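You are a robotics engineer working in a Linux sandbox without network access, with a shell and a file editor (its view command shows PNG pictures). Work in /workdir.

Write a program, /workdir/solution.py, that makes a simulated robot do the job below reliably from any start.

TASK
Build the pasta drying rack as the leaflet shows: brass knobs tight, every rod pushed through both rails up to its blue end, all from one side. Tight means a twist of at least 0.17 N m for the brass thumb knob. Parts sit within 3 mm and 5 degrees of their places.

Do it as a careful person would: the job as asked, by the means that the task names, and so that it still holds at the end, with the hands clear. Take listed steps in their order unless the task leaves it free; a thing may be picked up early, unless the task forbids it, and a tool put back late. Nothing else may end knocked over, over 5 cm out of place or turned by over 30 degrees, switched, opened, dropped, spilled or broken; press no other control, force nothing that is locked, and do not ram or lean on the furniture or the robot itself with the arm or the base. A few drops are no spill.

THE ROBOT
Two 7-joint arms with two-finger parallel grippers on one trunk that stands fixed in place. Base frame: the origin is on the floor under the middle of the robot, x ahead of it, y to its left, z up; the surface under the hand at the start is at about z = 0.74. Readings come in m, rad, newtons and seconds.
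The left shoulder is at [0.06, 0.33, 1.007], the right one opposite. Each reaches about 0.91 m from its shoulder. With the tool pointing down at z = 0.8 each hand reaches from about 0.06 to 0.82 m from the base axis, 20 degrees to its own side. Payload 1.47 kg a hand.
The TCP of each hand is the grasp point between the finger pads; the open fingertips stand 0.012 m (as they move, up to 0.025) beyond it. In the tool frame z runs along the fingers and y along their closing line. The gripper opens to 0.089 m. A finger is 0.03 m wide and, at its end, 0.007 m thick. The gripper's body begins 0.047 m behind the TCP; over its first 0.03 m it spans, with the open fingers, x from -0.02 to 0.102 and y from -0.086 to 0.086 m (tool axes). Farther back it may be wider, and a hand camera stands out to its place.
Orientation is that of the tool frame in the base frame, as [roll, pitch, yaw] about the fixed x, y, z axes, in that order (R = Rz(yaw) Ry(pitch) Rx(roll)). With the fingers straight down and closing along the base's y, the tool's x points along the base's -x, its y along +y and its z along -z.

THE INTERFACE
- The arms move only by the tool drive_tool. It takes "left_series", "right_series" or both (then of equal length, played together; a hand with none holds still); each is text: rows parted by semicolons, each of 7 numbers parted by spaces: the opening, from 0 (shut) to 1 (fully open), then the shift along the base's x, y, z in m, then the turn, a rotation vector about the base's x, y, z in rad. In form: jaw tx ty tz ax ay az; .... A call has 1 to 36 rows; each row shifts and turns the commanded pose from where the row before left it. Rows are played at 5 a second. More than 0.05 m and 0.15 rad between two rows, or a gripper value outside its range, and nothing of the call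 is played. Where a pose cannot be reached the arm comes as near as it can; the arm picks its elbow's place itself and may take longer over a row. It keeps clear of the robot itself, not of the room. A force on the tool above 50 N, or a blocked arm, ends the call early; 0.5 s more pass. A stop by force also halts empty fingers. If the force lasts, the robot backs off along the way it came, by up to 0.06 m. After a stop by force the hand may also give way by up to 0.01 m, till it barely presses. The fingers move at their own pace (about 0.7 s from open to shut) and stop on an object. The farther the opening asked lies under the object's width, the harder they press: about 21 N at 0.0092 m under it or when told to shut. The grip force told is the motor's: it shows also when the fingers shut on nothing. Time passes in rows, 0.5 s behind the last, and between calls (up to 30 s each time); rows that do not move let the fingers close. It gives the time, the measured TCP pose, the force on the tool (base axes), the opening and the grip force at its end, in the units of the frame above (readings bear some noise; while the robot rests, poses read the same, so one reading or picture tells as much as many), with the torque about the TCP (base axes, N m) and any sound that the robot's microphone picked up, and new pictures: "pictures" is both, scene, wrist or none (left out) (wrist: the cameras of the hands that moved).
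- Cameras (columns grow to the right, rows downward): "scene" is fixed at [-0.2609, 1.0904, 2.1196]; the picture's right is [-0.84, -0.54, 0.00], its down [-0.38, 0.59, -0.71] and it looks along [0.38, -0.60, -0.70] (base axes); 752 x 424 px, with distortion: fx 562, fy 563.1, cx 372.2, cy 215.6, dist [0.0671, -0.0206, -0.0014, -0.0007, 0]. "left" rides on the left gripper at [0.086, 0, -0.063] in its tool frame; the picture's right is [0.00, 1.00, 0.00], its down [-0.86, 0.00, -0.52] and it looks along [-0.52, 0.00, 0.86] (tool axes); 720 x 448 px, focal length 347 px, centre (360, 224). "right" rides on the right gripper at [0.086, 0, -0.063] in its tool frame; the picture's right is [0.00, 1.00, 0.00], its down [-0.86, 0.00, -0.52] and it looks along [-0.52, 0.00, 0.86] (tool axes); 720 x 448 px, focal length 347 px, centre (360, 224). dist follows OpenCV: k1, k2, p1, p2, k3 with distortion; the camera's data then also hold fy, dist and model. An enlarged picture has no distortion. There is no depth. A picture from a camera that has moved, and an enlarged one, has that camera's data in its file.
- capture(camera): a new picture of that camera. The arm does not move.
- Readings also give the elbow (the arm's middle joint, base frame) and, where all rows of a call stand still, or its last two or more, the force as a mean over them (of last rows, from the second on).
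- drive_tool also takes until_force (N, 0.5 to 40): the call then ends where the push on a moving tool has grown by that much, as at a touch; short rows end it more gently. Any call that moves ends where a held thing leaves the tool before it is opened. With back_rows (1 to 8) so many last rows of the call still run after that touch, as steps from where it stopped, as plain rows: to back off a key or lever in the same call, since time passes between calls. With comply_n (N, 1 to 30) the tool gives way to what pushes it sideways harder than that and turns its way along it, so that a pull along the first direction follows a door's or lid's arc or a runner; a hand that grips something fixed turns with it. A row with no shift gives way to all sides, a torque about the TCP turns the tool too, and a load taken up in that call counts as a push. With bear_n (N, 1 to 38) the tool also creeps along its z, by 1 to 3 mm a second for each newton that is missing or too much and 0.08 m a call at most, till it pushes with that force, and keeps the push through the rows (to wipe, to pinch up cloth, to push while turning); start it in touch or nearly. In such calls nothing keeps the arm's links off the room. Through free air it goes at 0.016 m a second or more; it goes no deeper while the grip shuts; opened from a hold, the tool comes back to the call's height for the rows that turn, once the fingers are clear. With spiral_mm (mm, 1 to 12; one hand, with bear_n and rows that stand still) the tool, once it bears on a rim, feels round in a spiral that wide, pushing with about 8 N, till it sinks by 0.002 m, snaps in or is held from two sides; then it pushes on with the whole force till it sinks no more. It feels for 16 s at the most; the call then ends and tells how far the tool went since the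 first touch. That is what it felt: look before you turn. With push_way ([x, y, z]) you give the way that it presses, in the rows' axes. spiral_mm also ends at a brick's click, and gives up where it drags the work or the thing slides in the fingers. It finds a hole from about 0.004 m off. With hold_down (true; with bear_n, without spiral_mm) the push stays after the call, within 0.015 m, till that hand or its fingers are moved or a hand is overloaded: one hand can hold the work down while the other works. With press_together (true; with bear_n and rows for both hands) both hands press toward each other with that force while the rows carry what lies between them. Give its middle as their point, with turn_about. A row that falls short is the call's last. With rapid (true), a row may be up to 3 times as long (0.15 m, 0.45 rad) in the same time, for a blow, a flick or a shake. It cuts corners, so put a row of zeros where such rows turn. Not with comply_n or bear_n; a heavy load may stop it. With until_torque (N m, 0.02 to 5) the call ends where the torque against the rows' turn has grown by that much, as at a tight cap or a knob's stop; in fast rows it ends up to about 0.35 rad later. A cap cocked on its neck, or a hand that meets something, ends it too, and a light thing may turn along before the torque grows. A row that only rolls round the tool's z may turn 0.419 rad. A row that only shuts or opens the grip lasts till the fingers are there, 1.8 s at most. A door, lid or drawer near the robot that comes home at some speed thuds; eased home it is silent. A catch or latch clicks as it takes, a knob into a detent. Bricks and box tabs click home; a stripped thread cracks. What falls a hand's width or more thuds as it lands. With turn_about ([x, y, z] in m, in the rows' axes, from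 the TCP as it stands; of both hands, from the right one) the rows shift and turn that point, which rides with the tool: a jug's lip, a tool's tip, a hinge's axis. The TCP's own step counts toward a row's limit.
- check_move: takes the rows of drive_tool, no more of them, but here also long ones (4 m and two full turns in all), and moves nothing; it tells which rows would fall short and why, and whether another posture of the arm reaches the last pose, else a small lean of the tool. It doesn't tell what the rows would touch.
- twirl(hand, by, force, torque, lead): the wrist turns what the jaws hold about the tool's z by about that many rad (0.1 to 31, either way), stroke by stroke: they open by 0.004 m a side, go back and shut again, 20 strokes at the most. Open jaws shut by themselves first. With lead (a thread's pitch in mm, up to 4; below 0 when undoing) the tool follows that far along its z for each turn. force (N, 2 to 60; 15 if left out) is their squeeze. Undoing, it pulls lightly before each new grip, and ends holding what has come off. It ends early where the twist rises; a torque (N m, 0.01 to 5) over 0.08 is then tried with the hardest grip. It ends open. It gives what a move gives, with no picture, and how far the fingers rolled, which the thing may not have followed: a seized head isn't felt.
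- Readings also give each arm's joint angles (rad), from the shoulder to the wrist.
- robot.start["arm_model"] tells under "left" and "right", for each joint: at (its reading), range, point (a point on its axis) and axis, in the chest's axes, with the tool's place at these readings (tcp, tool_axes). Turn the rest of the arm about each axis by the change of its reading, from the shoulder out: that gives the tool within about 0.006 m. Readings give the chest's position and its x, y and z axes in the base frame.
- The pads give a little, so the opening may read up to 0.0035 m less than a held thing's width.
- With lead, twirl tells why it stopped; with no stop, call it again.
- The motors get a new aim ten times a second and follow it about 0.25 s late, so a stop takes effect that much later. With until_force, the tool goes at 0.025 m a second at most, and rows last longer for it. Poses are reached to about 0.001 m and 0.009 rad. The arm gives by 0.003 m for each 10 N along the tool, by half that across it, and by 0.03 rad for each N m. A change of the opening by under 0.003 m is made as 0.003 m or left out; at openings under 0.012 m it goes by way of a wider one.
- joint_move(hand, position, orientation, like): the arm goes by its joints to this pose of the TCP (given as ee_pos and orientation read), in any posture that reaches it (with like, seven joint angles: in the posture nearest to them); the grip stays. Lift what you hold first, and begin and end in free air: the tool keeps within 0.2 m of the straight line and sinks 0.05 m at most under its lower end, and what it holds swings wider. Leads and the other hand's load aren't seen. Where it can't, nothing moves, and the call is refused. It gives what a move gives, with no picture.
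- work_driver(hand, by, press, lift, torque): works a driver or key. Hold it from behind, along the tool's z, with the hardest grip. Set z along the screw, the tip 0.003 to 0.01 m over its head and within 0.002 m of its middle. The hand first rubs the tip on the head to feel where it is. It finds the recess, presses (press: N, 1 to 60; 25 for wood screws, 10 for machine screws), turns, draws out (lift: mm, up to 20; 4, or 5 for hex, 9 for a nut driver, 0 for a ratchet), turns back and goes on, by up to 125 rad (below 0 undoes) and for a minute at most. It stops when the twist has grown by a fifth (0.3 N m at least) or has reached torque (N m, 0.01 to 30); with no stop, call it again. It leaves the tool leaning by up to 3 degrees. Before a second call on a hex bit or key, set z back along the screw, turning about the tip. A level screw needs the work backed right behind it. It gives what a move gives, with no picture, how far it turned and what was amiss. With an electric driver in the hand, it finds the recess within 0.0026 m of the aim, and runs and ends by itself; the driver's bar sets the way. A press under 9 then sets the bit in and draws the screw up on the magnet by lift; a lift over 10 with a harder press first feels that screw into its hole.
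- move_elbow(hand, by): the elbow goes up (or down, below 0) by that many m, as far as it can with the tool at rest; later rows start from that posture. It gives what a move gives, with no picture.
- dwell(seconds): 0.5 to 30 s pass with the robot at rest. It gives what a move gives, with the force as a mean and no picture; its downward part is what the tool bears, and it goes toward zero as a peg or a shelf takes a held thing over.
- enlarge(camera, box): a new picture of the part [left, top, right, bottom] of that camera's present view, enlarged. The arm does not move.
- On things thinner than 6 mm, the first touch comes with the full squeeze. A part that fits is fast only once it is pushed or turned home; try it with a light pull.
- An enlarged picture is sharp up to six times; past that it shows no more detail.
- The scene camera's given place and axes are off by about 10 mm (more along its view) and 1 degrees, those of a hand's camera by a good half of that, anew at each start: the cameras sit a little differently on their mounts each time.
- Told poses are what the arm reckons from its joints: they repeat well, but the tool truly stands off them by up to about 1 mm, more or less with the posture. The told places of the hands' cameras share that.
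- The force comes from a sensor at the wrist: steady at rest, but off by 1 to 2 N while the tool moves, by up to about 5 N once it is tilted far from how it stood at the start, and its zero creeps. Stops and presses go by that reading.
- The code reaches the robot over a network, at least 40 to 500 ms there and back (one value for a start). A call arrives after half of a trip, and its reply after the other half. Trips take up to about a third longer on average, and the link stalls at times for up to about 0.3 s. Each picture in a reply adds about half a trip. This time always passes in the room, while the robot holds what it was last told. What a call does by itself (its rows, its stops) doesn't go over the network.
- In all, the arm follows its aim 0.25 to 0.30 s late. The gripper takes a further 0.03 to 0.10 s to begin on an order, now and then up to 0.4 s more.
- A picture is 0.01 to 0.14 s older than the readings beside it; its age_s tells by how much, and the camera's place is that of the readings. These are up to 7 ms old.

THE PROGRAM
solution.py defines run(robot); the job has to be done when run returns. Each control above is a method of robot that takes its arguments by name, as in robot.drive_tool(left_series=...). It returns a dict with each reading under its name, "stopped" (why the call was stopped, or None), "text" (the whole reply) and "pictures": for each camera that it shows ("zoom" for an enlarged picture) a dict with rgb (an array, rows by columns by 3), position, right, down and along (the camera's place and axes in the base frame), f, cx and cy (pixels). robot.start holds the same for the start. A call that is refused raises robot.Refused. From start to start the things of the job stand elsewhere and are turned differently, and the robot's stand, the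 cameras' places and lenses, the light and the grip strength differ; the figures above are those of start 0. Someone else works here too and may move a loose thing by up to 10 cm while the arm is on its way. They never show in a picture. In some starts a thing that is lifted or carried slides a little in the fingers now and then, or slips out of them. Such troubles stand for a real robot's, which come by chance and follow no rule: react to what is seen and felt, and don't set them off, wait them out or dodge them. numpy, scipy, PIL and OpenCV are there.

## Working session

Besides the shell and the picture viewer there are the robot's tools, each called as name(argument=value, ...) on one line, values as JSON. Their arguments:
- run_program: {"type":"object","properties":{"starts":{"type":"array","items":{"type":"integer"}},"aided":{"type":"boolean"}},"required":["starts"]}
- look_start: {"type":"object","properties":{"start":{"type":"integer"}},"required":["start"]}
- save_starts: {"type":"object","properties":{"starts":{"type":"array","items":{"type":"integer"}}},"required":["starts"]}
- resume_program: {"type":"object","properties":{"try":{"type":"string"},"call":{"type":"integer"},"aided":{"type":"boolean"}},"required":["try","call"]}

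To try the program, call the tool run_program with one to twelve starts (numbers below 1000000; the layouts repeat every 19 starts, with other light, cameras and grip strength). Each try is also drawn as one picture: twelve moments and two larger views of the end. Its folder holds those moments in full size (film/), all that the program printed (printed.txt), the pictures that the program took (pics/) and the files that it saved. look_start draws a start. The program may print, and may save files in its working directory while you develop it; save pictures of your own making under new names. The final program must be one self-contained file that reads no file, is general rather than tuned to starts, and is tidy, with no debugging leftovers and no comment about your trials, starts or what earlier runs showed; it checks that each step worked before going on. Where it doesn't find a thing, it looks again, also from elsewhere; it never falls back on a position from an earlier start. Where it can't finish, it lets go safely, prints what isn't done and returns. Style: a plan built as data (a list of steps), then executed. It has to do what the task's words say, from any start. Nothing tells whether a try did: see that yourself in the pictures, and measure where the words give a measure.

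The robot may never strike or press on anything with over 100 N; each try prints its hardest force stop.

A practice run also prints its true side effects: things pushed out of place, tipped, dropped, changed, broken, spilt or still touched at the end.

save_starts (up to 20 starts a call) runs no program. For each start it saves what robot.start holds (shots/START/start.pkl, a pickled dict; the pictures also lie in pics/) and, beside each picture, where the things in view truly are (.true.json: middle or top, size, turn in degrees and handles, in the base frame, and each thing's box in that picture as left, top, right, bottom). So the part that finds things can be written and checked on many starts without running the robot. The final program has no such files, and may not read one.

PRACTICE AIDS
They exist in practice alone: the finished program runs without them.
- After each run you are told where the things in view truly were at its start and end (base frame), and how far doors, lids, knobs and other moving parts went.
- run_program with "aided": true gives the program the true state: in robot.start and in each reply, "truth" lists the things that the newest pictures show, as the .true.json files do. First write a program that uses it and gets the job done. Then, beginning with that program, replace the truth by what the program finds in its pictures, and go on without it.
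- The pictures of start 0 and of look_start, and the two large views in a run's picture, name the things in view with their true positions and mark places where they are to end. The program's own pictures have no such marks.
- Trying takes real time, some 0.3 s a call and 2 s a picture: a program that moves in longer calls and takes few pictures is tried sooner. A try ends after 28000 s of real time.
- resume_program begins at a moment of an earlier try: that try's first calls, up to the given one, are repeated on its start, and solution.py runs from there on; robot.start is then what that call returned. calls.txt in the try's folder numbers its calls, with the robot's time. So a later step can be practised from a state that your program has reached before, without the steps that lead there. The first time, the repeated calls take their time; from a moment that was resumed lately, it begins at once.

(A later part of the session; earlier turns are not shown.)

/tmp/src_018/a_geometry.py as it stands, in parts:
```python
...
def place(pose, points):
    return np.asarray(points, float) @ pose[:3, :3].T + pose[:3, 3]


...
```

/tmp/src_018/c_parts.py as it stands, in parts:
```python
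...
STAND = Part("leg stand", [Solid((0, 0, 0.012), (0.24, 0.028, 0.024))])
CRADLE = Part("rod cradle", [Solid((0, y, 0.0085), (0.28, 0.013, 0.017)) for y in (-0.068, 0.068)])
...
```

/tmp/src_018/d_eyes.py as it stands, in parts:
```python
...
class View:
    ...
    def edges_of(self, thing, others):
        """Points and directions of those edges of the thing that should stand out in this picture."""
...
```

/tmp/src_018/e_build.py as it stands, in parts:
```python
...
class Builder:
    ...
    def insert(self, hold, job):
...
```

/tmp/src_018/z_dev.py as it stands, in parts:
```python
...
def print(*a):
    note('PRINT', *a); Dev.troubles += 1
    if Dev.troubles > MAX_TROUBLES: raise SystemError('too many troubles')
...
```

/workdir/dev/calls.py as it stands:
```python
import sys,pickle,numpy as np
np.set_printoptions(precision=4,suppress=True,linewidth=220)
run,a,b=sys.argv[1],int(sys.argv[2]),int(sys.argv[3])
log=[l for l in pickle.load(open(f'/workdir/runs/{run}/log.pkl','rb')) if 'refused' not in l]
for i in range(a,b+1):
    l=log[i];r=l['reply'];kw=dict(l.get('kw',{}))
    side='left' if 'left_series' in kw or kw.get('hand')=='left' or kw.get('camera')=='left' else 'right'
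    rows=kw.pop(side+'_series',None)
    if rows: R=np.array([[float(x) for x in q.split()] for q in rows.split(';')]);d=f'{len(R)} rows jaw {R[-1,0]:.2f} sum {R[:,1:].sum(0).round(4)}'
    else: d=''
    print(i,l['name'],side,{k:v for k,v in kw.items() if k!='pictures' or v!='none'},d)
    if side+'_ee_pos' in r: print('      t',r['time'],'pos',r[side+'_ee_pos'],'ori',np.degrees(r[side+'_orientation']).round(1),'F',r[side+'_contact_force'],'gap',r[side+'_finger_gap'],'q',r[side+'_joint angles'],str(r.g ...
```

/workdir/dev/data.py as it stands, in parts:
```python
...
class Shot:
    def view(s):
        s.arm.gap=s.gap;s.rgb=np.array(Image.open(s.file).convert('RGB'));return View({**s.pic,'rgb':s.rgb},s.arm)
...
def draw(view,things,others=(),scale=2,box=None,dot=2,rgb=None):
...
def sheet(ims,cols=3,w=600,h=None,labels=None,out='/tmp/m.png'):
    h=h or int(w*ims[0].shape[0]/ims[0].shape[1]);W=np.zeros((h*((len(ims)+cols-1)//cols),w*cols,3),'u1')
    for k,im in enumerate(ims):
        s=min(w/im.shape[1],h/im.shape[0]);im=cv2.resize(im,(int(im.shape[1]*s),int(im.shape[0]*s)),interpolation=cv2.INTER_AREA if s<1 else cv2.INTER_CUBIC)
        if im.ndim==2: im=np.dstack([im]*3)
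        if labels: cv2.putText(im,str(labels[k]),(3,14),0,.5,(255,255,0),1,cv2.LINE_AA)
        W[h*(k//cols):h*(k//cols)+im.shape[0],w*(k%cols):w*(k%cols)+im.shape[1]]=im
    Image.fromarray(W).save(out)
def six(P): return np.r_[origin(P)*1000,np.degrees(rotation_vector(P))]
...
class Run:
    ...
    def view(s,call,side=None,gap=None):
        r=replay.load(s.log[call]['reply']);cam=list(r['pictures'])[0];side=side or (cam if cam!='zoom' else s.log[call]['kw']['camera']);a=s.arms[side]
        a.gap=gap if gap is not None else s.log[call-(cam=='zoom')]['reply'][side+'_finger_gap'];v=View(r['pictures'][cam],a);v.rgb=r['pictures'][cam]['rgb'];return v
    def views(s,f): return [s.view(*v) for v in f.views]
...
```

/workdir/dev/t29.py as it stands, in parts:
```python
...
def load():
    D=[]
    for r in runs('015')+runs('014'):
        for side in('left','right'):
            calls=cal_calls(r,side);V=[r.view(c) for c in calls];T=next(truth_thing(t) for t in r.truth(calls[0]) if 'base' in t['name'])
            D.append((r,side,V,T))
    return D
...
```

View /tmp/m.png

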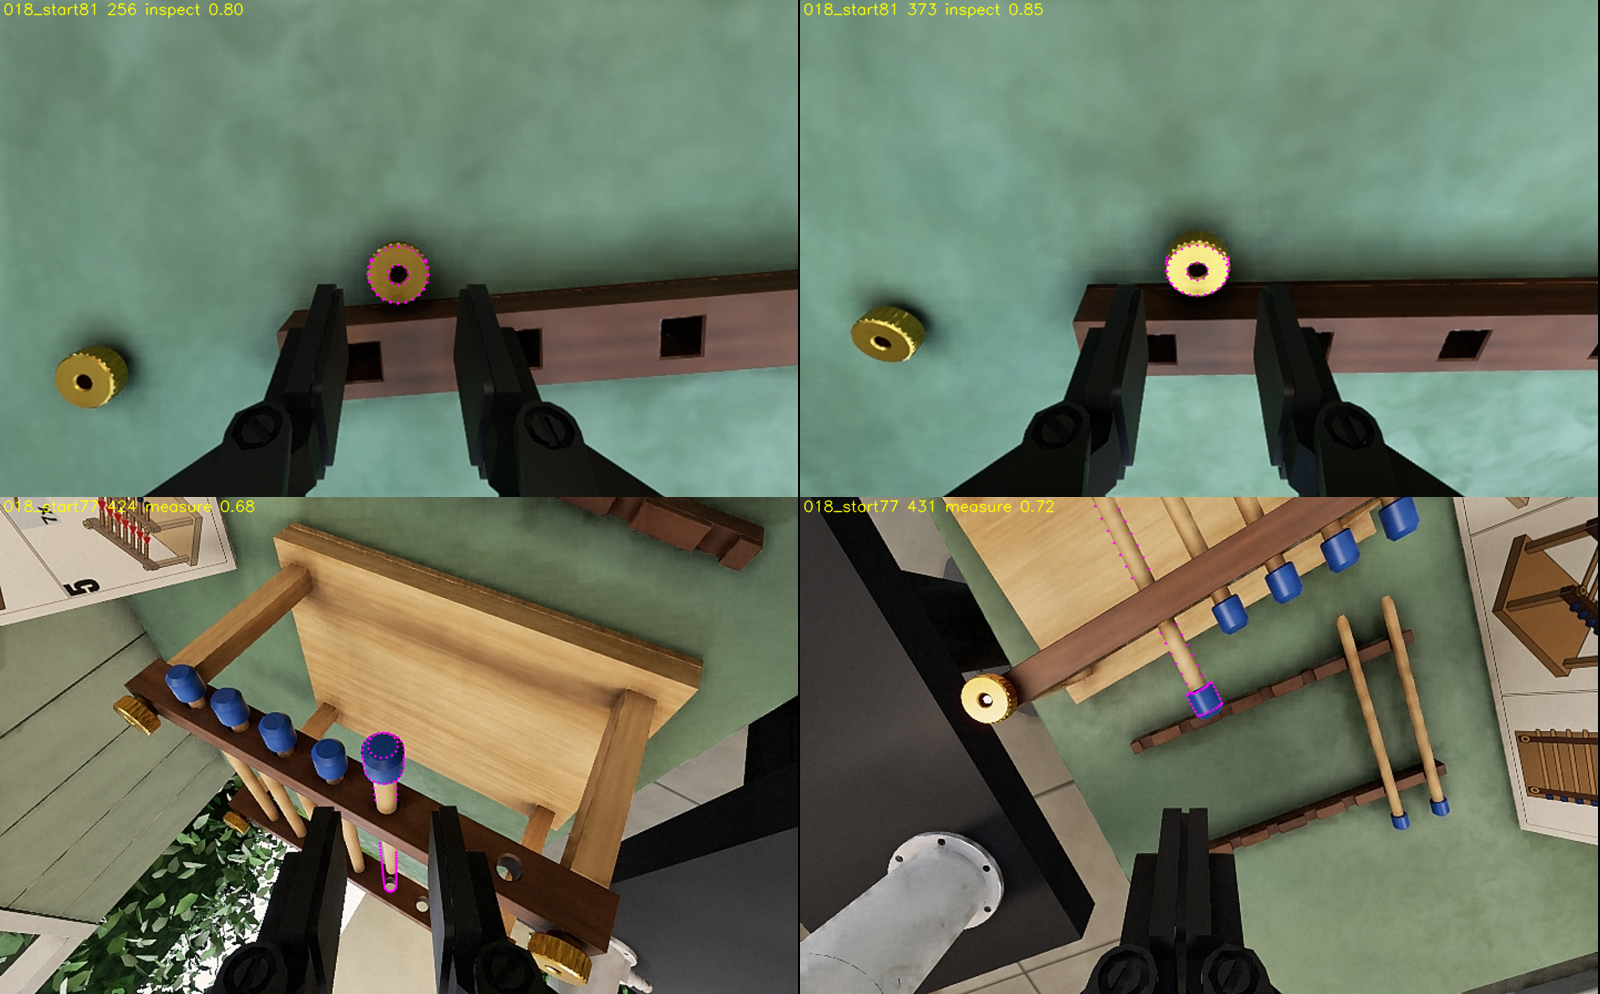

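```bash
cd /workdir; python3 dev/calls.py 018_start77 419 423 | cut -c1-230; python3 dev/calls.py 018_start77 465 471 | cut -c1-230; cat > /tmp/s.py <<'E'
import sys;sys.path.insert(0,'dev')
from data import *
ims=[];L=[]
for name,calls in (('018_start81',(256,373)),):
    R=Run(name)
    for c in calls:
        f=[f for f in R.fits if f.call==c][0];S=[t for t in f.others if t.part is STAND];v=R.views(f)[0]
        print(six(S[0].pose));ims.append(draw(v,S,[],rgb=v.rgb));L.append(c)
R=Run('018_start81')
f=[f for f in R.fits if f.who=='inspect'][0];S=[t for t in f.others if t.part in(STAND,CRADLE)]
for c,l in enumerate(R.log[:45]):
    if l['reply'].get('pictures') and c>0:
        v=R.view(c)
        for s in S:
            if len(v.edges_of(s,[]))>(100 if s.part is STAND else 230): ims.append(draw(v,[s],[],rgb=v.rgb,box=place(s.pose,cube*(.13,.02 if s.part is STAND else .08,.02))));L.append(c)
sheet(ims[:6],cols=3,w=640,h=500,labels=L)
E
python3 /tmp/s.py
```

```text
419 drive_tool right {} 3 rows jaw 0.00 sum [0.0155 0.0169 0.0032 0.006  0.004  0.014 ]
      t 1180.8 pos [0.4313, -0.3973, 0.92] ori [-147.6   22.   -69.6] F [0.3, -0.2, 0.0] gap 0.0156 q [-0.262, -0.328, -0.215, 2.627, 0.815, 0.862, 0.302] None
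420 drive_tool right {'until_force': 4.5} 29 rows jaw 0.00 sum [-0.0222  0.1937  0.0007  0.      0.      0.    ]
      t 1190.9 pos [0.4118, -0.2183, 0.9209] ori [-147.5   22.   -69.3] F [1.8, -0.6, -0.4] gap 0.0156 q [0.012, -0.55, 0.168, 2.841, 1.098, 0.578, 0.627] stopped in row 24 (right hand): the force on the tool changed by as mu
421 drive_tool right {'until_force': 4.5} 8 rows jaw 0.00 sum [ 0.0218 -0.1862 -0.0006  0.      0.      0.    ]
      t 1192.4 pos [0.4125, -0.2253, 0.9208] ori [-147.5   22.   -69.3] F [0.0, -0.1, -0.3] gap 0.0156 q [0.0, -0.55, 0.15, 2.84, 1.082, 0.592, 0.613] stopped in row 1 (right hand): the force on the tool changed by as muc
422 drive_tool right {} 1 rows jaw 0.29 sum [0. 0. 0. 0. 0. 0.]
      t 1193.6 pos [0.4126, -0.2253, 0.9209] ori [-147.5   22.   -69.2] F [-0.4, -0.1, 0.1] gap 0.0252 q [0.0, -0.55, 0.15, 2.84, 1.082, 0.592, 0.613] None
423 drive_tool right {} 3 rows jaw 0.29 sum [-0.0196 -0.0242  0.0391  0.      0.      0.    ]
      t 1195.2 pos [0.3918, -0.25, 0.9603] ori [-147.5   22.   -69.3] F [0.6, 0.2, 0.2] gap 0.0252 q [-0.106, -0.754, 0.098, 2.857, 0.883, 0.792, 0.737] None
465 drive_tool right {} 1 rows jaw 0.00 sum [0. 0. 0. 0. 0. 0.]
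      t 1286.6 pos [0.4016, -0.2459, 1.0439] ori [-179.8  -14.8   68. ] F [0.2, -0.3, -0.2] gap 0.0 q [0.005, -0.545, 0.073, 2.363, 0.29, 1.223, -1.203] None
466 drive_tool right {} 5 rows jaw 0.00 sum [ 0.0138 -0.0165 -0.1234  0.      0.      0.    ]
      t 1288.5 pos [0.4158, -0.2625, 0.9206] ori [-179.8  -14.8   68. ] F [0.7, -0.2, -0.3] gap 0.0 q [0.024, -0.387, 0.047, 2.601, 0.339, 0.846, -1.333] None
467 drive_tool right {'until_force': 4.5} 22 rows jaw 0.00 sum [-0.0072  0.0657  0.      0.      0.      0.    ]
      t 1291.0 pos [0.4136, -0.2477, 0.9203] ori [-179.8  -14.8   68. ] F [-0.1, -1.5, -0.6] gap 0.0 q [0.045, -0.391, 0.073, 2.606, 0.347, 0.834, -1.297] stopped in row 8 (right hand): the force on the tool changed by as muc
468 drive_tool right {} 2 rows jaw 0.00 sum [-0.0028 -0.0071  0.029   0.      0.      0.    ]
      t 1292.2 pos [0.4109, -0.2551, 0.9503] ori [-179.9  -14.9   68. ] F [0.7, -0.3, 0.1] gap 0.0 q [0.03, -0.45, 0.054, 2.562, 0.319, 0.935, -1.285] None
469 drive_tool right {} 20 rows jaw 0.29 sum [-0.0047  0.011   0.0182  0.589   0.788  -2.399 ]
      t 1297.0 pos [0.4061, -0.244, 0.9674] ori [-163.4   23.9  -76.6] F [0.7, -0.3, -0.3] gap 0.0258 q [-0.351, -0.571, 0.311, 2.62, 0.766, 1.037, 0.934] None
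470 drive_tool right {'pictures': 'wrist'} 2 rows jaw 0.29 sum [0. 0. 0. 0. 0. 0.]
      t 1298.2 pos [0.4059, -0.2439, 0.9675] ori [-163.4   23.9  -76.7] F [0.4, -0.3, -0.7] gap 0.0258 q [-0.349, -0.571, 0.311, 2.62, 0.766, 1.038, 0.935] None
471 drive_tool right {'until_force': 8} 2 rows jaw 0.29 sum [ 0.0093  0.0223 -0.0438  0.      0.      0.    ]
      t 1301.2 pos [0.4147, -0.2214, 0.9237] ori [-163.5   24.   -76.7] F [0.6, -0.1, 0.0] gap 0.0258 q [-0.302, -0.461, 0.386, 2.665, 0.86, 0.862, 0.901] None
[496.4882 345.4946 740.       0.       0.       0.0527]
[496.4882 345.4946 740.       0.       0.       0.0527]
```

View /tmp/m.png

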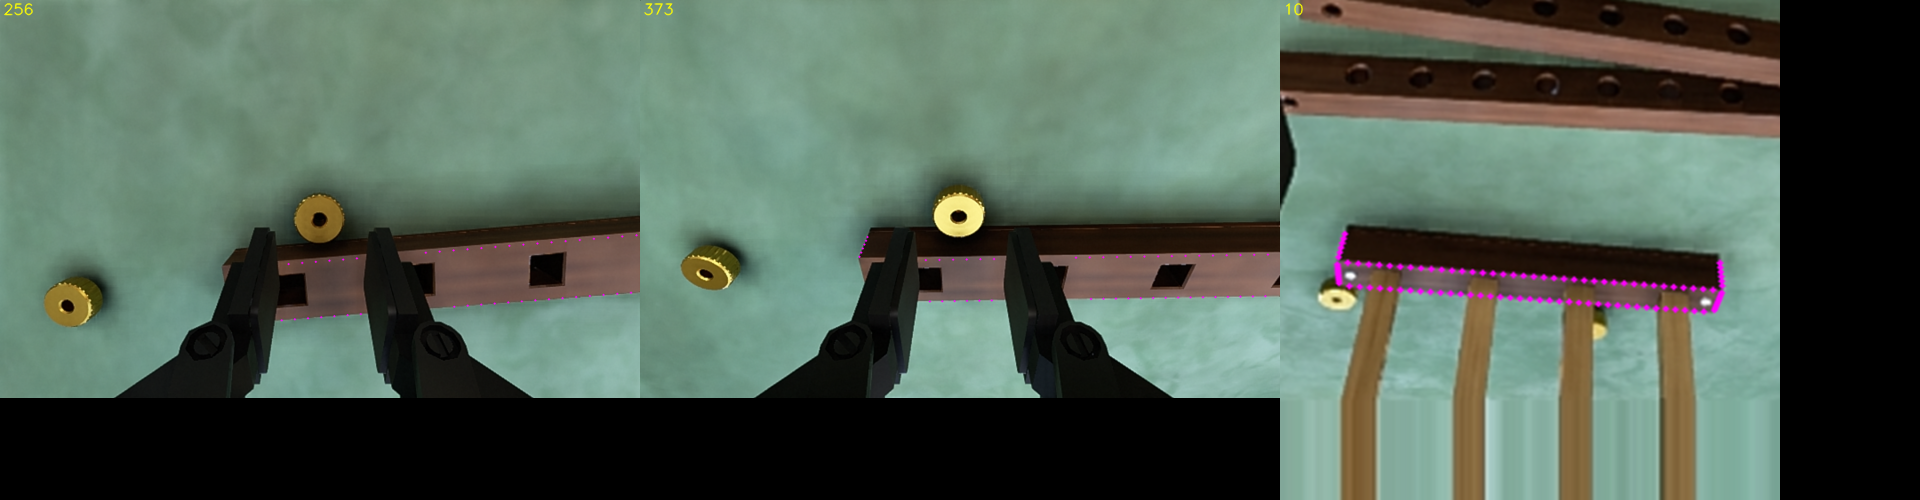

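```bash
cd /workdir; grep -n -A40 "DROP" runs/018_start83/out.txt | grep -v "find_rack\|track_rack\|find rod\|find leg\|find knob" | cut -c1-330 | head -50; python3 - <<'E'
import sys;sys.path.insert(0,'dev')
from data import *
R=Run('018_start83')
import re
c0=[i for i,l in enumerate(R.log) if l.get('tag','').startswith('mount rail 1')]
ims=[];L=[]
for c in c0:
    if R.log[c]['reply'].get('pictures') and len(ims)<16: ims.append(R.view(c).rgb);L.append(c)
sheet(ims,cols=4,w=480,labels=L)
E
```

```text
97:   DROP at [0.541 0.122 0.992] row 8 of 10
98-PRINT Trouble in mount: forced
99-   TRUTH [('base', [0.534, 0.036, 0.754], -95.0, 0), (' leg', [0.653, -0.061, 0.84], -96.0, 0), (' leg', [0.669, 0.108, 0.84], -95.0, 0), (' leg', [0.398, -0.036, 0.84], -95.0, 0), (' leg', [0.414, 0.132, 0.84], -95.0, 0), ('rail', [0.526, -0.049, 0.906], -95.0, 0), ('rail', [0.576, 0.236, 0.753], -91.0, 0), (' rod', [0.444, 
106-   find rail 1 of 1 2s [[0.552, 0.143, 0.753]]
109-   c188 measure rail 0.45 LOW [-0.4 -0.2 -0.2 -0.7 -0.2  0.7] true [-8.1 -5.7 20.2] tilt 8
110-   c188 measure rail 0.45 LOW [-0.4 -0.2 -0.2 -0.7 -0.2  0.7] true [-8.1 -5.7 20.2] tilt 8
112-   c191 measure rail 0.28 LOW [ 0.3 -0.4  0.5 -0.   0.   1.4] true [-8.9 -6.5 19.5] tilt 8
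113-   c191 measure rail 0.28 LOW [ 0.3 -0.4  0.5 -0.   0.   1.4] true [-8.9 -6.5 19.5] tilt 8
115-   c193 measure rail 0.24 LOW [ 0.1 -0.6 -2.9  0.1 -0.1  1.5] true [-8.4 -6.2 22.9] tilt 8
116-   c193 measure rail 0.24 LOW [ 0.1 -0.6 -2.9  0.1 -0.1  1.5] true [-8.4 -6.2 22.9] tilt 8
117-   examine rail 5 [0.566 0.155 0.753] c 204 0.71 [0.566 0.137 0.754] axes [0.   0.05 1.  ] true -
118-   surveyed t 452.6 missing [0, 0, 0, 0] strays [('rail', array([0.566, 0.137, 0.754]))]
119-PRINT Trouble in mount: no rail lies within reach
120-   TRUTH [('base', [0.534, 0.036, 0.754], -95.0, 0), (' leg', [0.653, -0.061, 0.84], -96.0, 0), (' leg', [0.667, 0.108, 0.84], -95.0, 1), (' leg', [0.398, -0.036, 0.84], -95.0, 0), (' leg', [0.41, 0.13, 0.841], -95.0, 3), ('rail', [0.526, -0.049, 0.906], -95.0, 0), ('rail', [0.533, 0.113, 0.926], -96.0, 8), (' rod', [0.444, 
127-   find rail 0 of 1 2s []
130-   c224 measure rail 0.44 LOW [-0.5 -0.3 -1.2  1.   0.   0.5] true [-8.  -5.3 21.2] tilt 8
131-   c224 measure rail 0.44 LOW [-0.5 -0.3 -1.2  1.   0.   0.5] true [-8.  -5.3 21.2] tilt 8
133-   c227 measure rail 0.30 LOW [ -0.1   1.6 -13.4  -0.1   0.   -0.1] true [-8.8 -8.9 33.4] tilt 8
134-   c227 measure rail 0.30 LOW [ -0.1   1.6 -13.4  -0.1   0.   -0.1] true [-8.8 -8.9 33.4] tilt 8
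136-   c229 measure rail 0.21 LOW [-0.1  0.3  3.3 -0.1  0.1  0.3] true [-8.5 -7.4 16.7] tilt 8
137-   c229 measure rail 0.21 LOW [-0.1  0.3  3.3 -0.1  0.1  0.3] true [-8.5 -7.4 16.7] tilt 8
```

View /tmp/m.png

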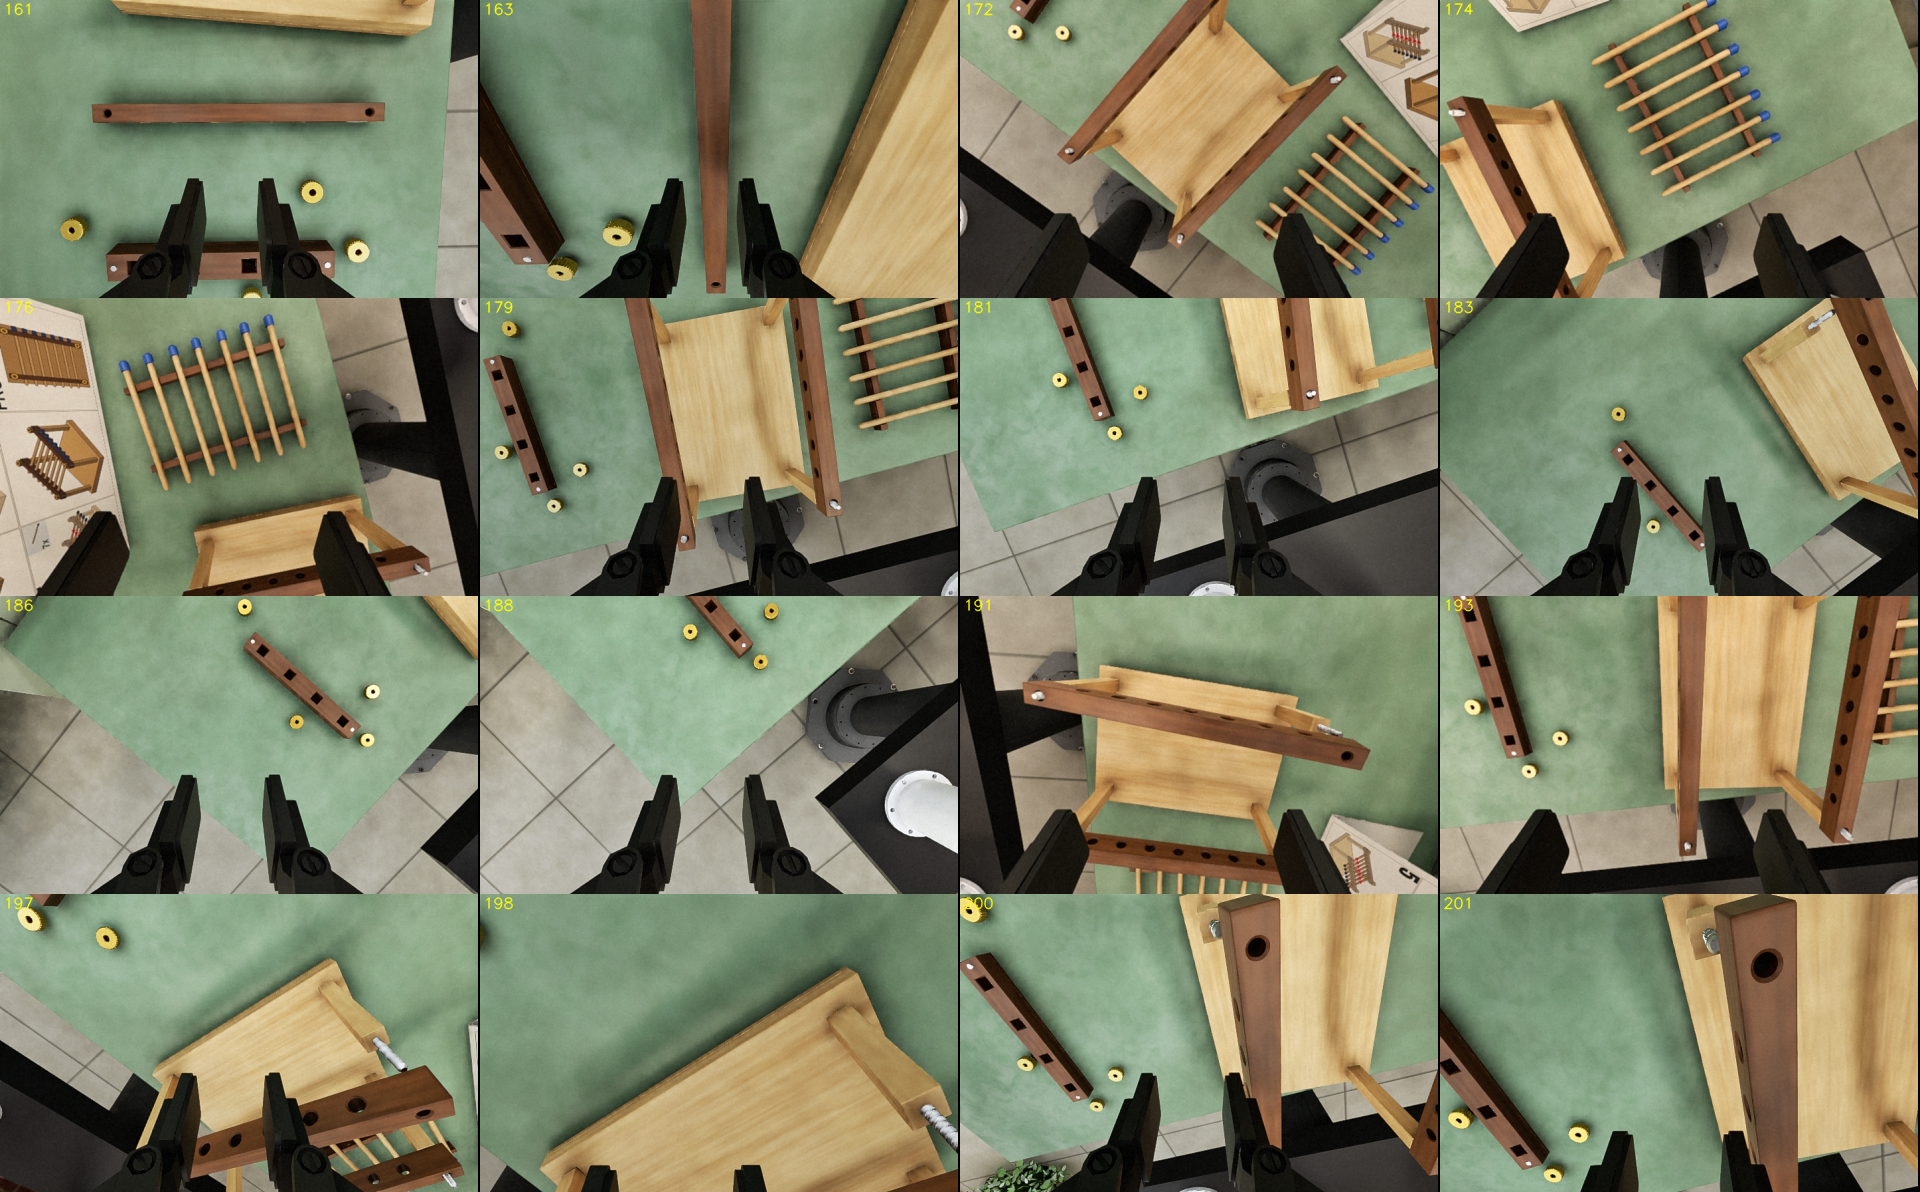

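```bash
cd /workdir; cat > dev/slips.py <<'E'
import pickle,glob,sys,numpy as np
np.set_printoptions(precision=3,suppress=True,linewidth=200)
for d in sorted(sum((glob.glob(f'/workdir/runs/{b}_*') for b in sys.argv[1:]),[])):
    try: log=[l for l in pickle.load(open(d+'/log.pkl','rb')) if 'refused' not in l]
    except Exception: continue
    grip={}
    for i,l in enumerate(log):
        r=l['reply'];kw=l.get('kw',{})
        for s in('left','right'):
            if s+'_series' in kw:
                rows=kw[s+'_series'].split(';')
                if len(rows)==1 and float(rows[0].split()[0])==0 and r[s+'_finger_gap']>.003: grip[s]=(i,r['time'],np.array(r[s+'_ee_pos']),r[s+'_finger_gap'])
                elif s in grip and float(rows[-1].split()[0])>0: del grip[s]
                elif s in grip and ('left the tool' in str(r.get('stopped')) or r[s+'_finger_gap']<grip[s][3]-.004):
                    g=grip.pop(s);print(d[14:],l['tag'],'call +',i-g[0],'t +',round(r['time']-g[1],1),'moved',np.array(r[s+'_ee_pos'])-g[2],'rows',len(rows),'gap',r[s+'_finger_gap'],str(r.get('stopped'))[:18])
E
python3 dev/slips.py 013 014 015 016 017 018
```

```text
Traceback (most recent call last):
  File "/workdir/dev/slips.py", line 15, in <module>
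    g=grip.pop(s);print(d[14:],l['tag'],'call +',i-g[0],'t +',round(r['time']-g[1],1),'moved',np.array(r[s+'_ee_pos'])-g[2],'rows',len(rows),'gap',r[s+'_finger_gap'],str(r.get('stopped'))[:18])
                               ~^^^^^^^
KeyError: 'tag'
```

```bash
cd /workdir; sed -i "s/l\['tag'\]/l.get('tag')/" dev/slips.py; python3 dev/slips.py 013 014 015 016 017 018; echo; grep -h "sight_load" runs/01[4-8]_*/out.txt | awk '{gsub(/\[/," "); if ($3!="" ) print}' | python3 -c "
import sys,re,collections
D=collections.defaultdict(list)
for l in sys.stdin:
    p=l.replace('LOW','').replace(']',' ').split();D[p[2]].append((float(p[3]),float(p[6]),float(p[8])))
for k,v in D.items(): print(k,len(v),[x for x in v if abs(x[1])>5 or abs(x[2])>4])"
```

```text
013_start4 None call + 1 t + 1.5 moved [-0.001 -0.     0.045] rows 4 gap 0.0091 None
013_start8 None call + 1 t + 1.5 moved [0.001 0.    0.046] rows 4 gap 0.0 stopped in row 4 (
014_start21 mount knob (1, -1) call + 1 t + 3.3 moved [-0.234  0.428  0.022] rows 18 gap 0.0 stopped in row 14 
014_start29 mount knob (1, -1) call + 3 t + 4.0 moved [-0.177  0.143  0.107] rows 6 gap 0.0 stopped in row 6 (
015_start40 mount knob (1, 1) call + 2 t + 3.9 moved [ 0.029 -0.146  0.145] rows 12 gap 0.0 stopped in row 7 (
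015_start43 mount leg (-1, -1) call + 2 t + 3.7 moved [-0.074 -0.167  0.064] rows 17 gap 0.0 stopped in row 7 (
015_start45 mount rail 1 call + 2 t + 3.2 moved [-0.     0.     0.193] rows 10 gap 0.0 stopped in row 4 (
015_start45 mount knob (-1, 1) call + 2 t + 3.4 moved [-0.003 -0.002  0.226] rows 16 gap 0.0 stopped in row 6 (
015_start46 mount rod -2 call + 1 t + 2.5 moved [-0.021 -0.173  0.001] rows 9 gap 0.0 stopped in row 9 (
015_start48 mount knob (-1, 1) call + 1 t + 1.9 moved [-0.     0.001  0.044] rows 4 gap 0.0 stopped in row 4 (
015_start50 mount rod -2 call + 5 t + 9.0 moved [-0.059 -0.164  0.156] rows 28 gap 0.0 stopped in row 4 (
017_start57 flip (1, 1) call + 1 t + 1.5 moved [-0.    -0.     0.045] rows 4 gap 0.0 stopped in row 4 (
017_start58 flip None call + 1 t + 1.2 moved [-0.001 -0.001  0.026] rows 4 gap 0.0 stopped in row 3 (
017_start59 flip (-1, 1) call + 1 t + 1.0 moved [-0.001  0.     0.027] rows 4 gap 0.0 stopped in row 3 (
017_start63 mount rail 1 call + 2 t + 4.0 moved [-0.064 -0.131  0.225] rows 11 gap 0.0 stopped in row 10 
018_start82 mount leg (-1, -1) call + 2 t + 5.3 moved [-0.198 -0.511  0.065] rows 16 gap 0.0053 None
018_start82 mount leg (-1, -1) call + 2 t + 2.9 moved [-0.032  0.143  0.026] rows 4 gap 0.0 stopped in row 4 (
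Traceback (most recent call last):
  File "<string>", line 5, in <module>
    p=l.replace('LOW','').replace(']',' ').split();D[p[2]].append((float(p[3]),float(p[6]),float(p[8])))
                                                                   ~~~~~^^^^^^
ValueError: could not convert string to float: 'job,'
```

```bash
cd /workdir; grep -h " sight_load" runs/01[4-8]_*/out.txt | grep "^   c" | tr -d '[]' | sed 's/LOW//' | python3 -c "
import sys,re,collections
D=collections.defaultdict(list)
for l in sys.stdin:
    p=l.split();D[p[2]].append((float(p[3]),float(p[6]),float(p[8])))
for k,v in D.items(): print(k,len(v),[x for x in v if abs(x[1])>5 or abs(x[2])>4])"; grep -c "hold " runs/01[58]*/out.txt | tr '\n' ' '
```

```text
leg 199 [(0.84, -23.9, -1.6), (0.51, -0.3, -4.1), (0.41, -11.6, 1.1), (0.91, -22.1, -1.0), (0.82, -28.6, 2.1), (0.02, 6.5, -2.7)]
rail 116 [(0.98, -0.5, -4.2), (0.99, -0.0, -4.7), (0.98, 0.5, 4.8), (0.99, 0.0, 5.2), (0.98, 0.8, 8.0), (0.0, 5.2, 1.8)]
knob 104 [(0.87, -0.6, -4.4), (0.92, 0.0, -4.1), (0.86, 2.6, -4.3)]
rod 397 [(0.86, 0.1, -4.1), (0.9, 0.7, -4.5), (0.89, 0.0, -4.8), (0.86, 1.0, -6.1), (0.85, 0.0, -6.6), (0.65, 0.0, 6.4), (0.73, 0.0, 4.2), (0.81, 0.1, 5.0), (0.58, 6.5, 1.2), (0.88, 5.0, 4.2)]
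runs/015_start40/out.txt:11 runs/015_start41/out.txt:10 runs/015_start42/out.txt:19 runs/015_start43/out.txt:4 runs/015_start44/out.txt:18 runs/015_start45/out.txt:13 runs/015_start46/out.txt:17 runs/015_start47/out.txt:11 runs/015_start48/out.txt:18 runs/015_start49/out.txt:17 runs/015_start50/out.txt:17 runs/015_start51/out.txt:16 runs/018_start76/out.txt:22 runs/018_start77/out.txt:23 runs/018_start78/out.txt:20 runs/018_start79/out.txt:23 runs/018_start80/out.txt:7 runs/018_start81/out.txt:20 runs/018_start82/out.txt:23 runs/018_start83/out.txt:7 runs/018_start84/out.txt:22 runs/018_start85/out.txt:12 runs/018_start86/out.txt:25 runs/018_start87/out.txt:5 
```

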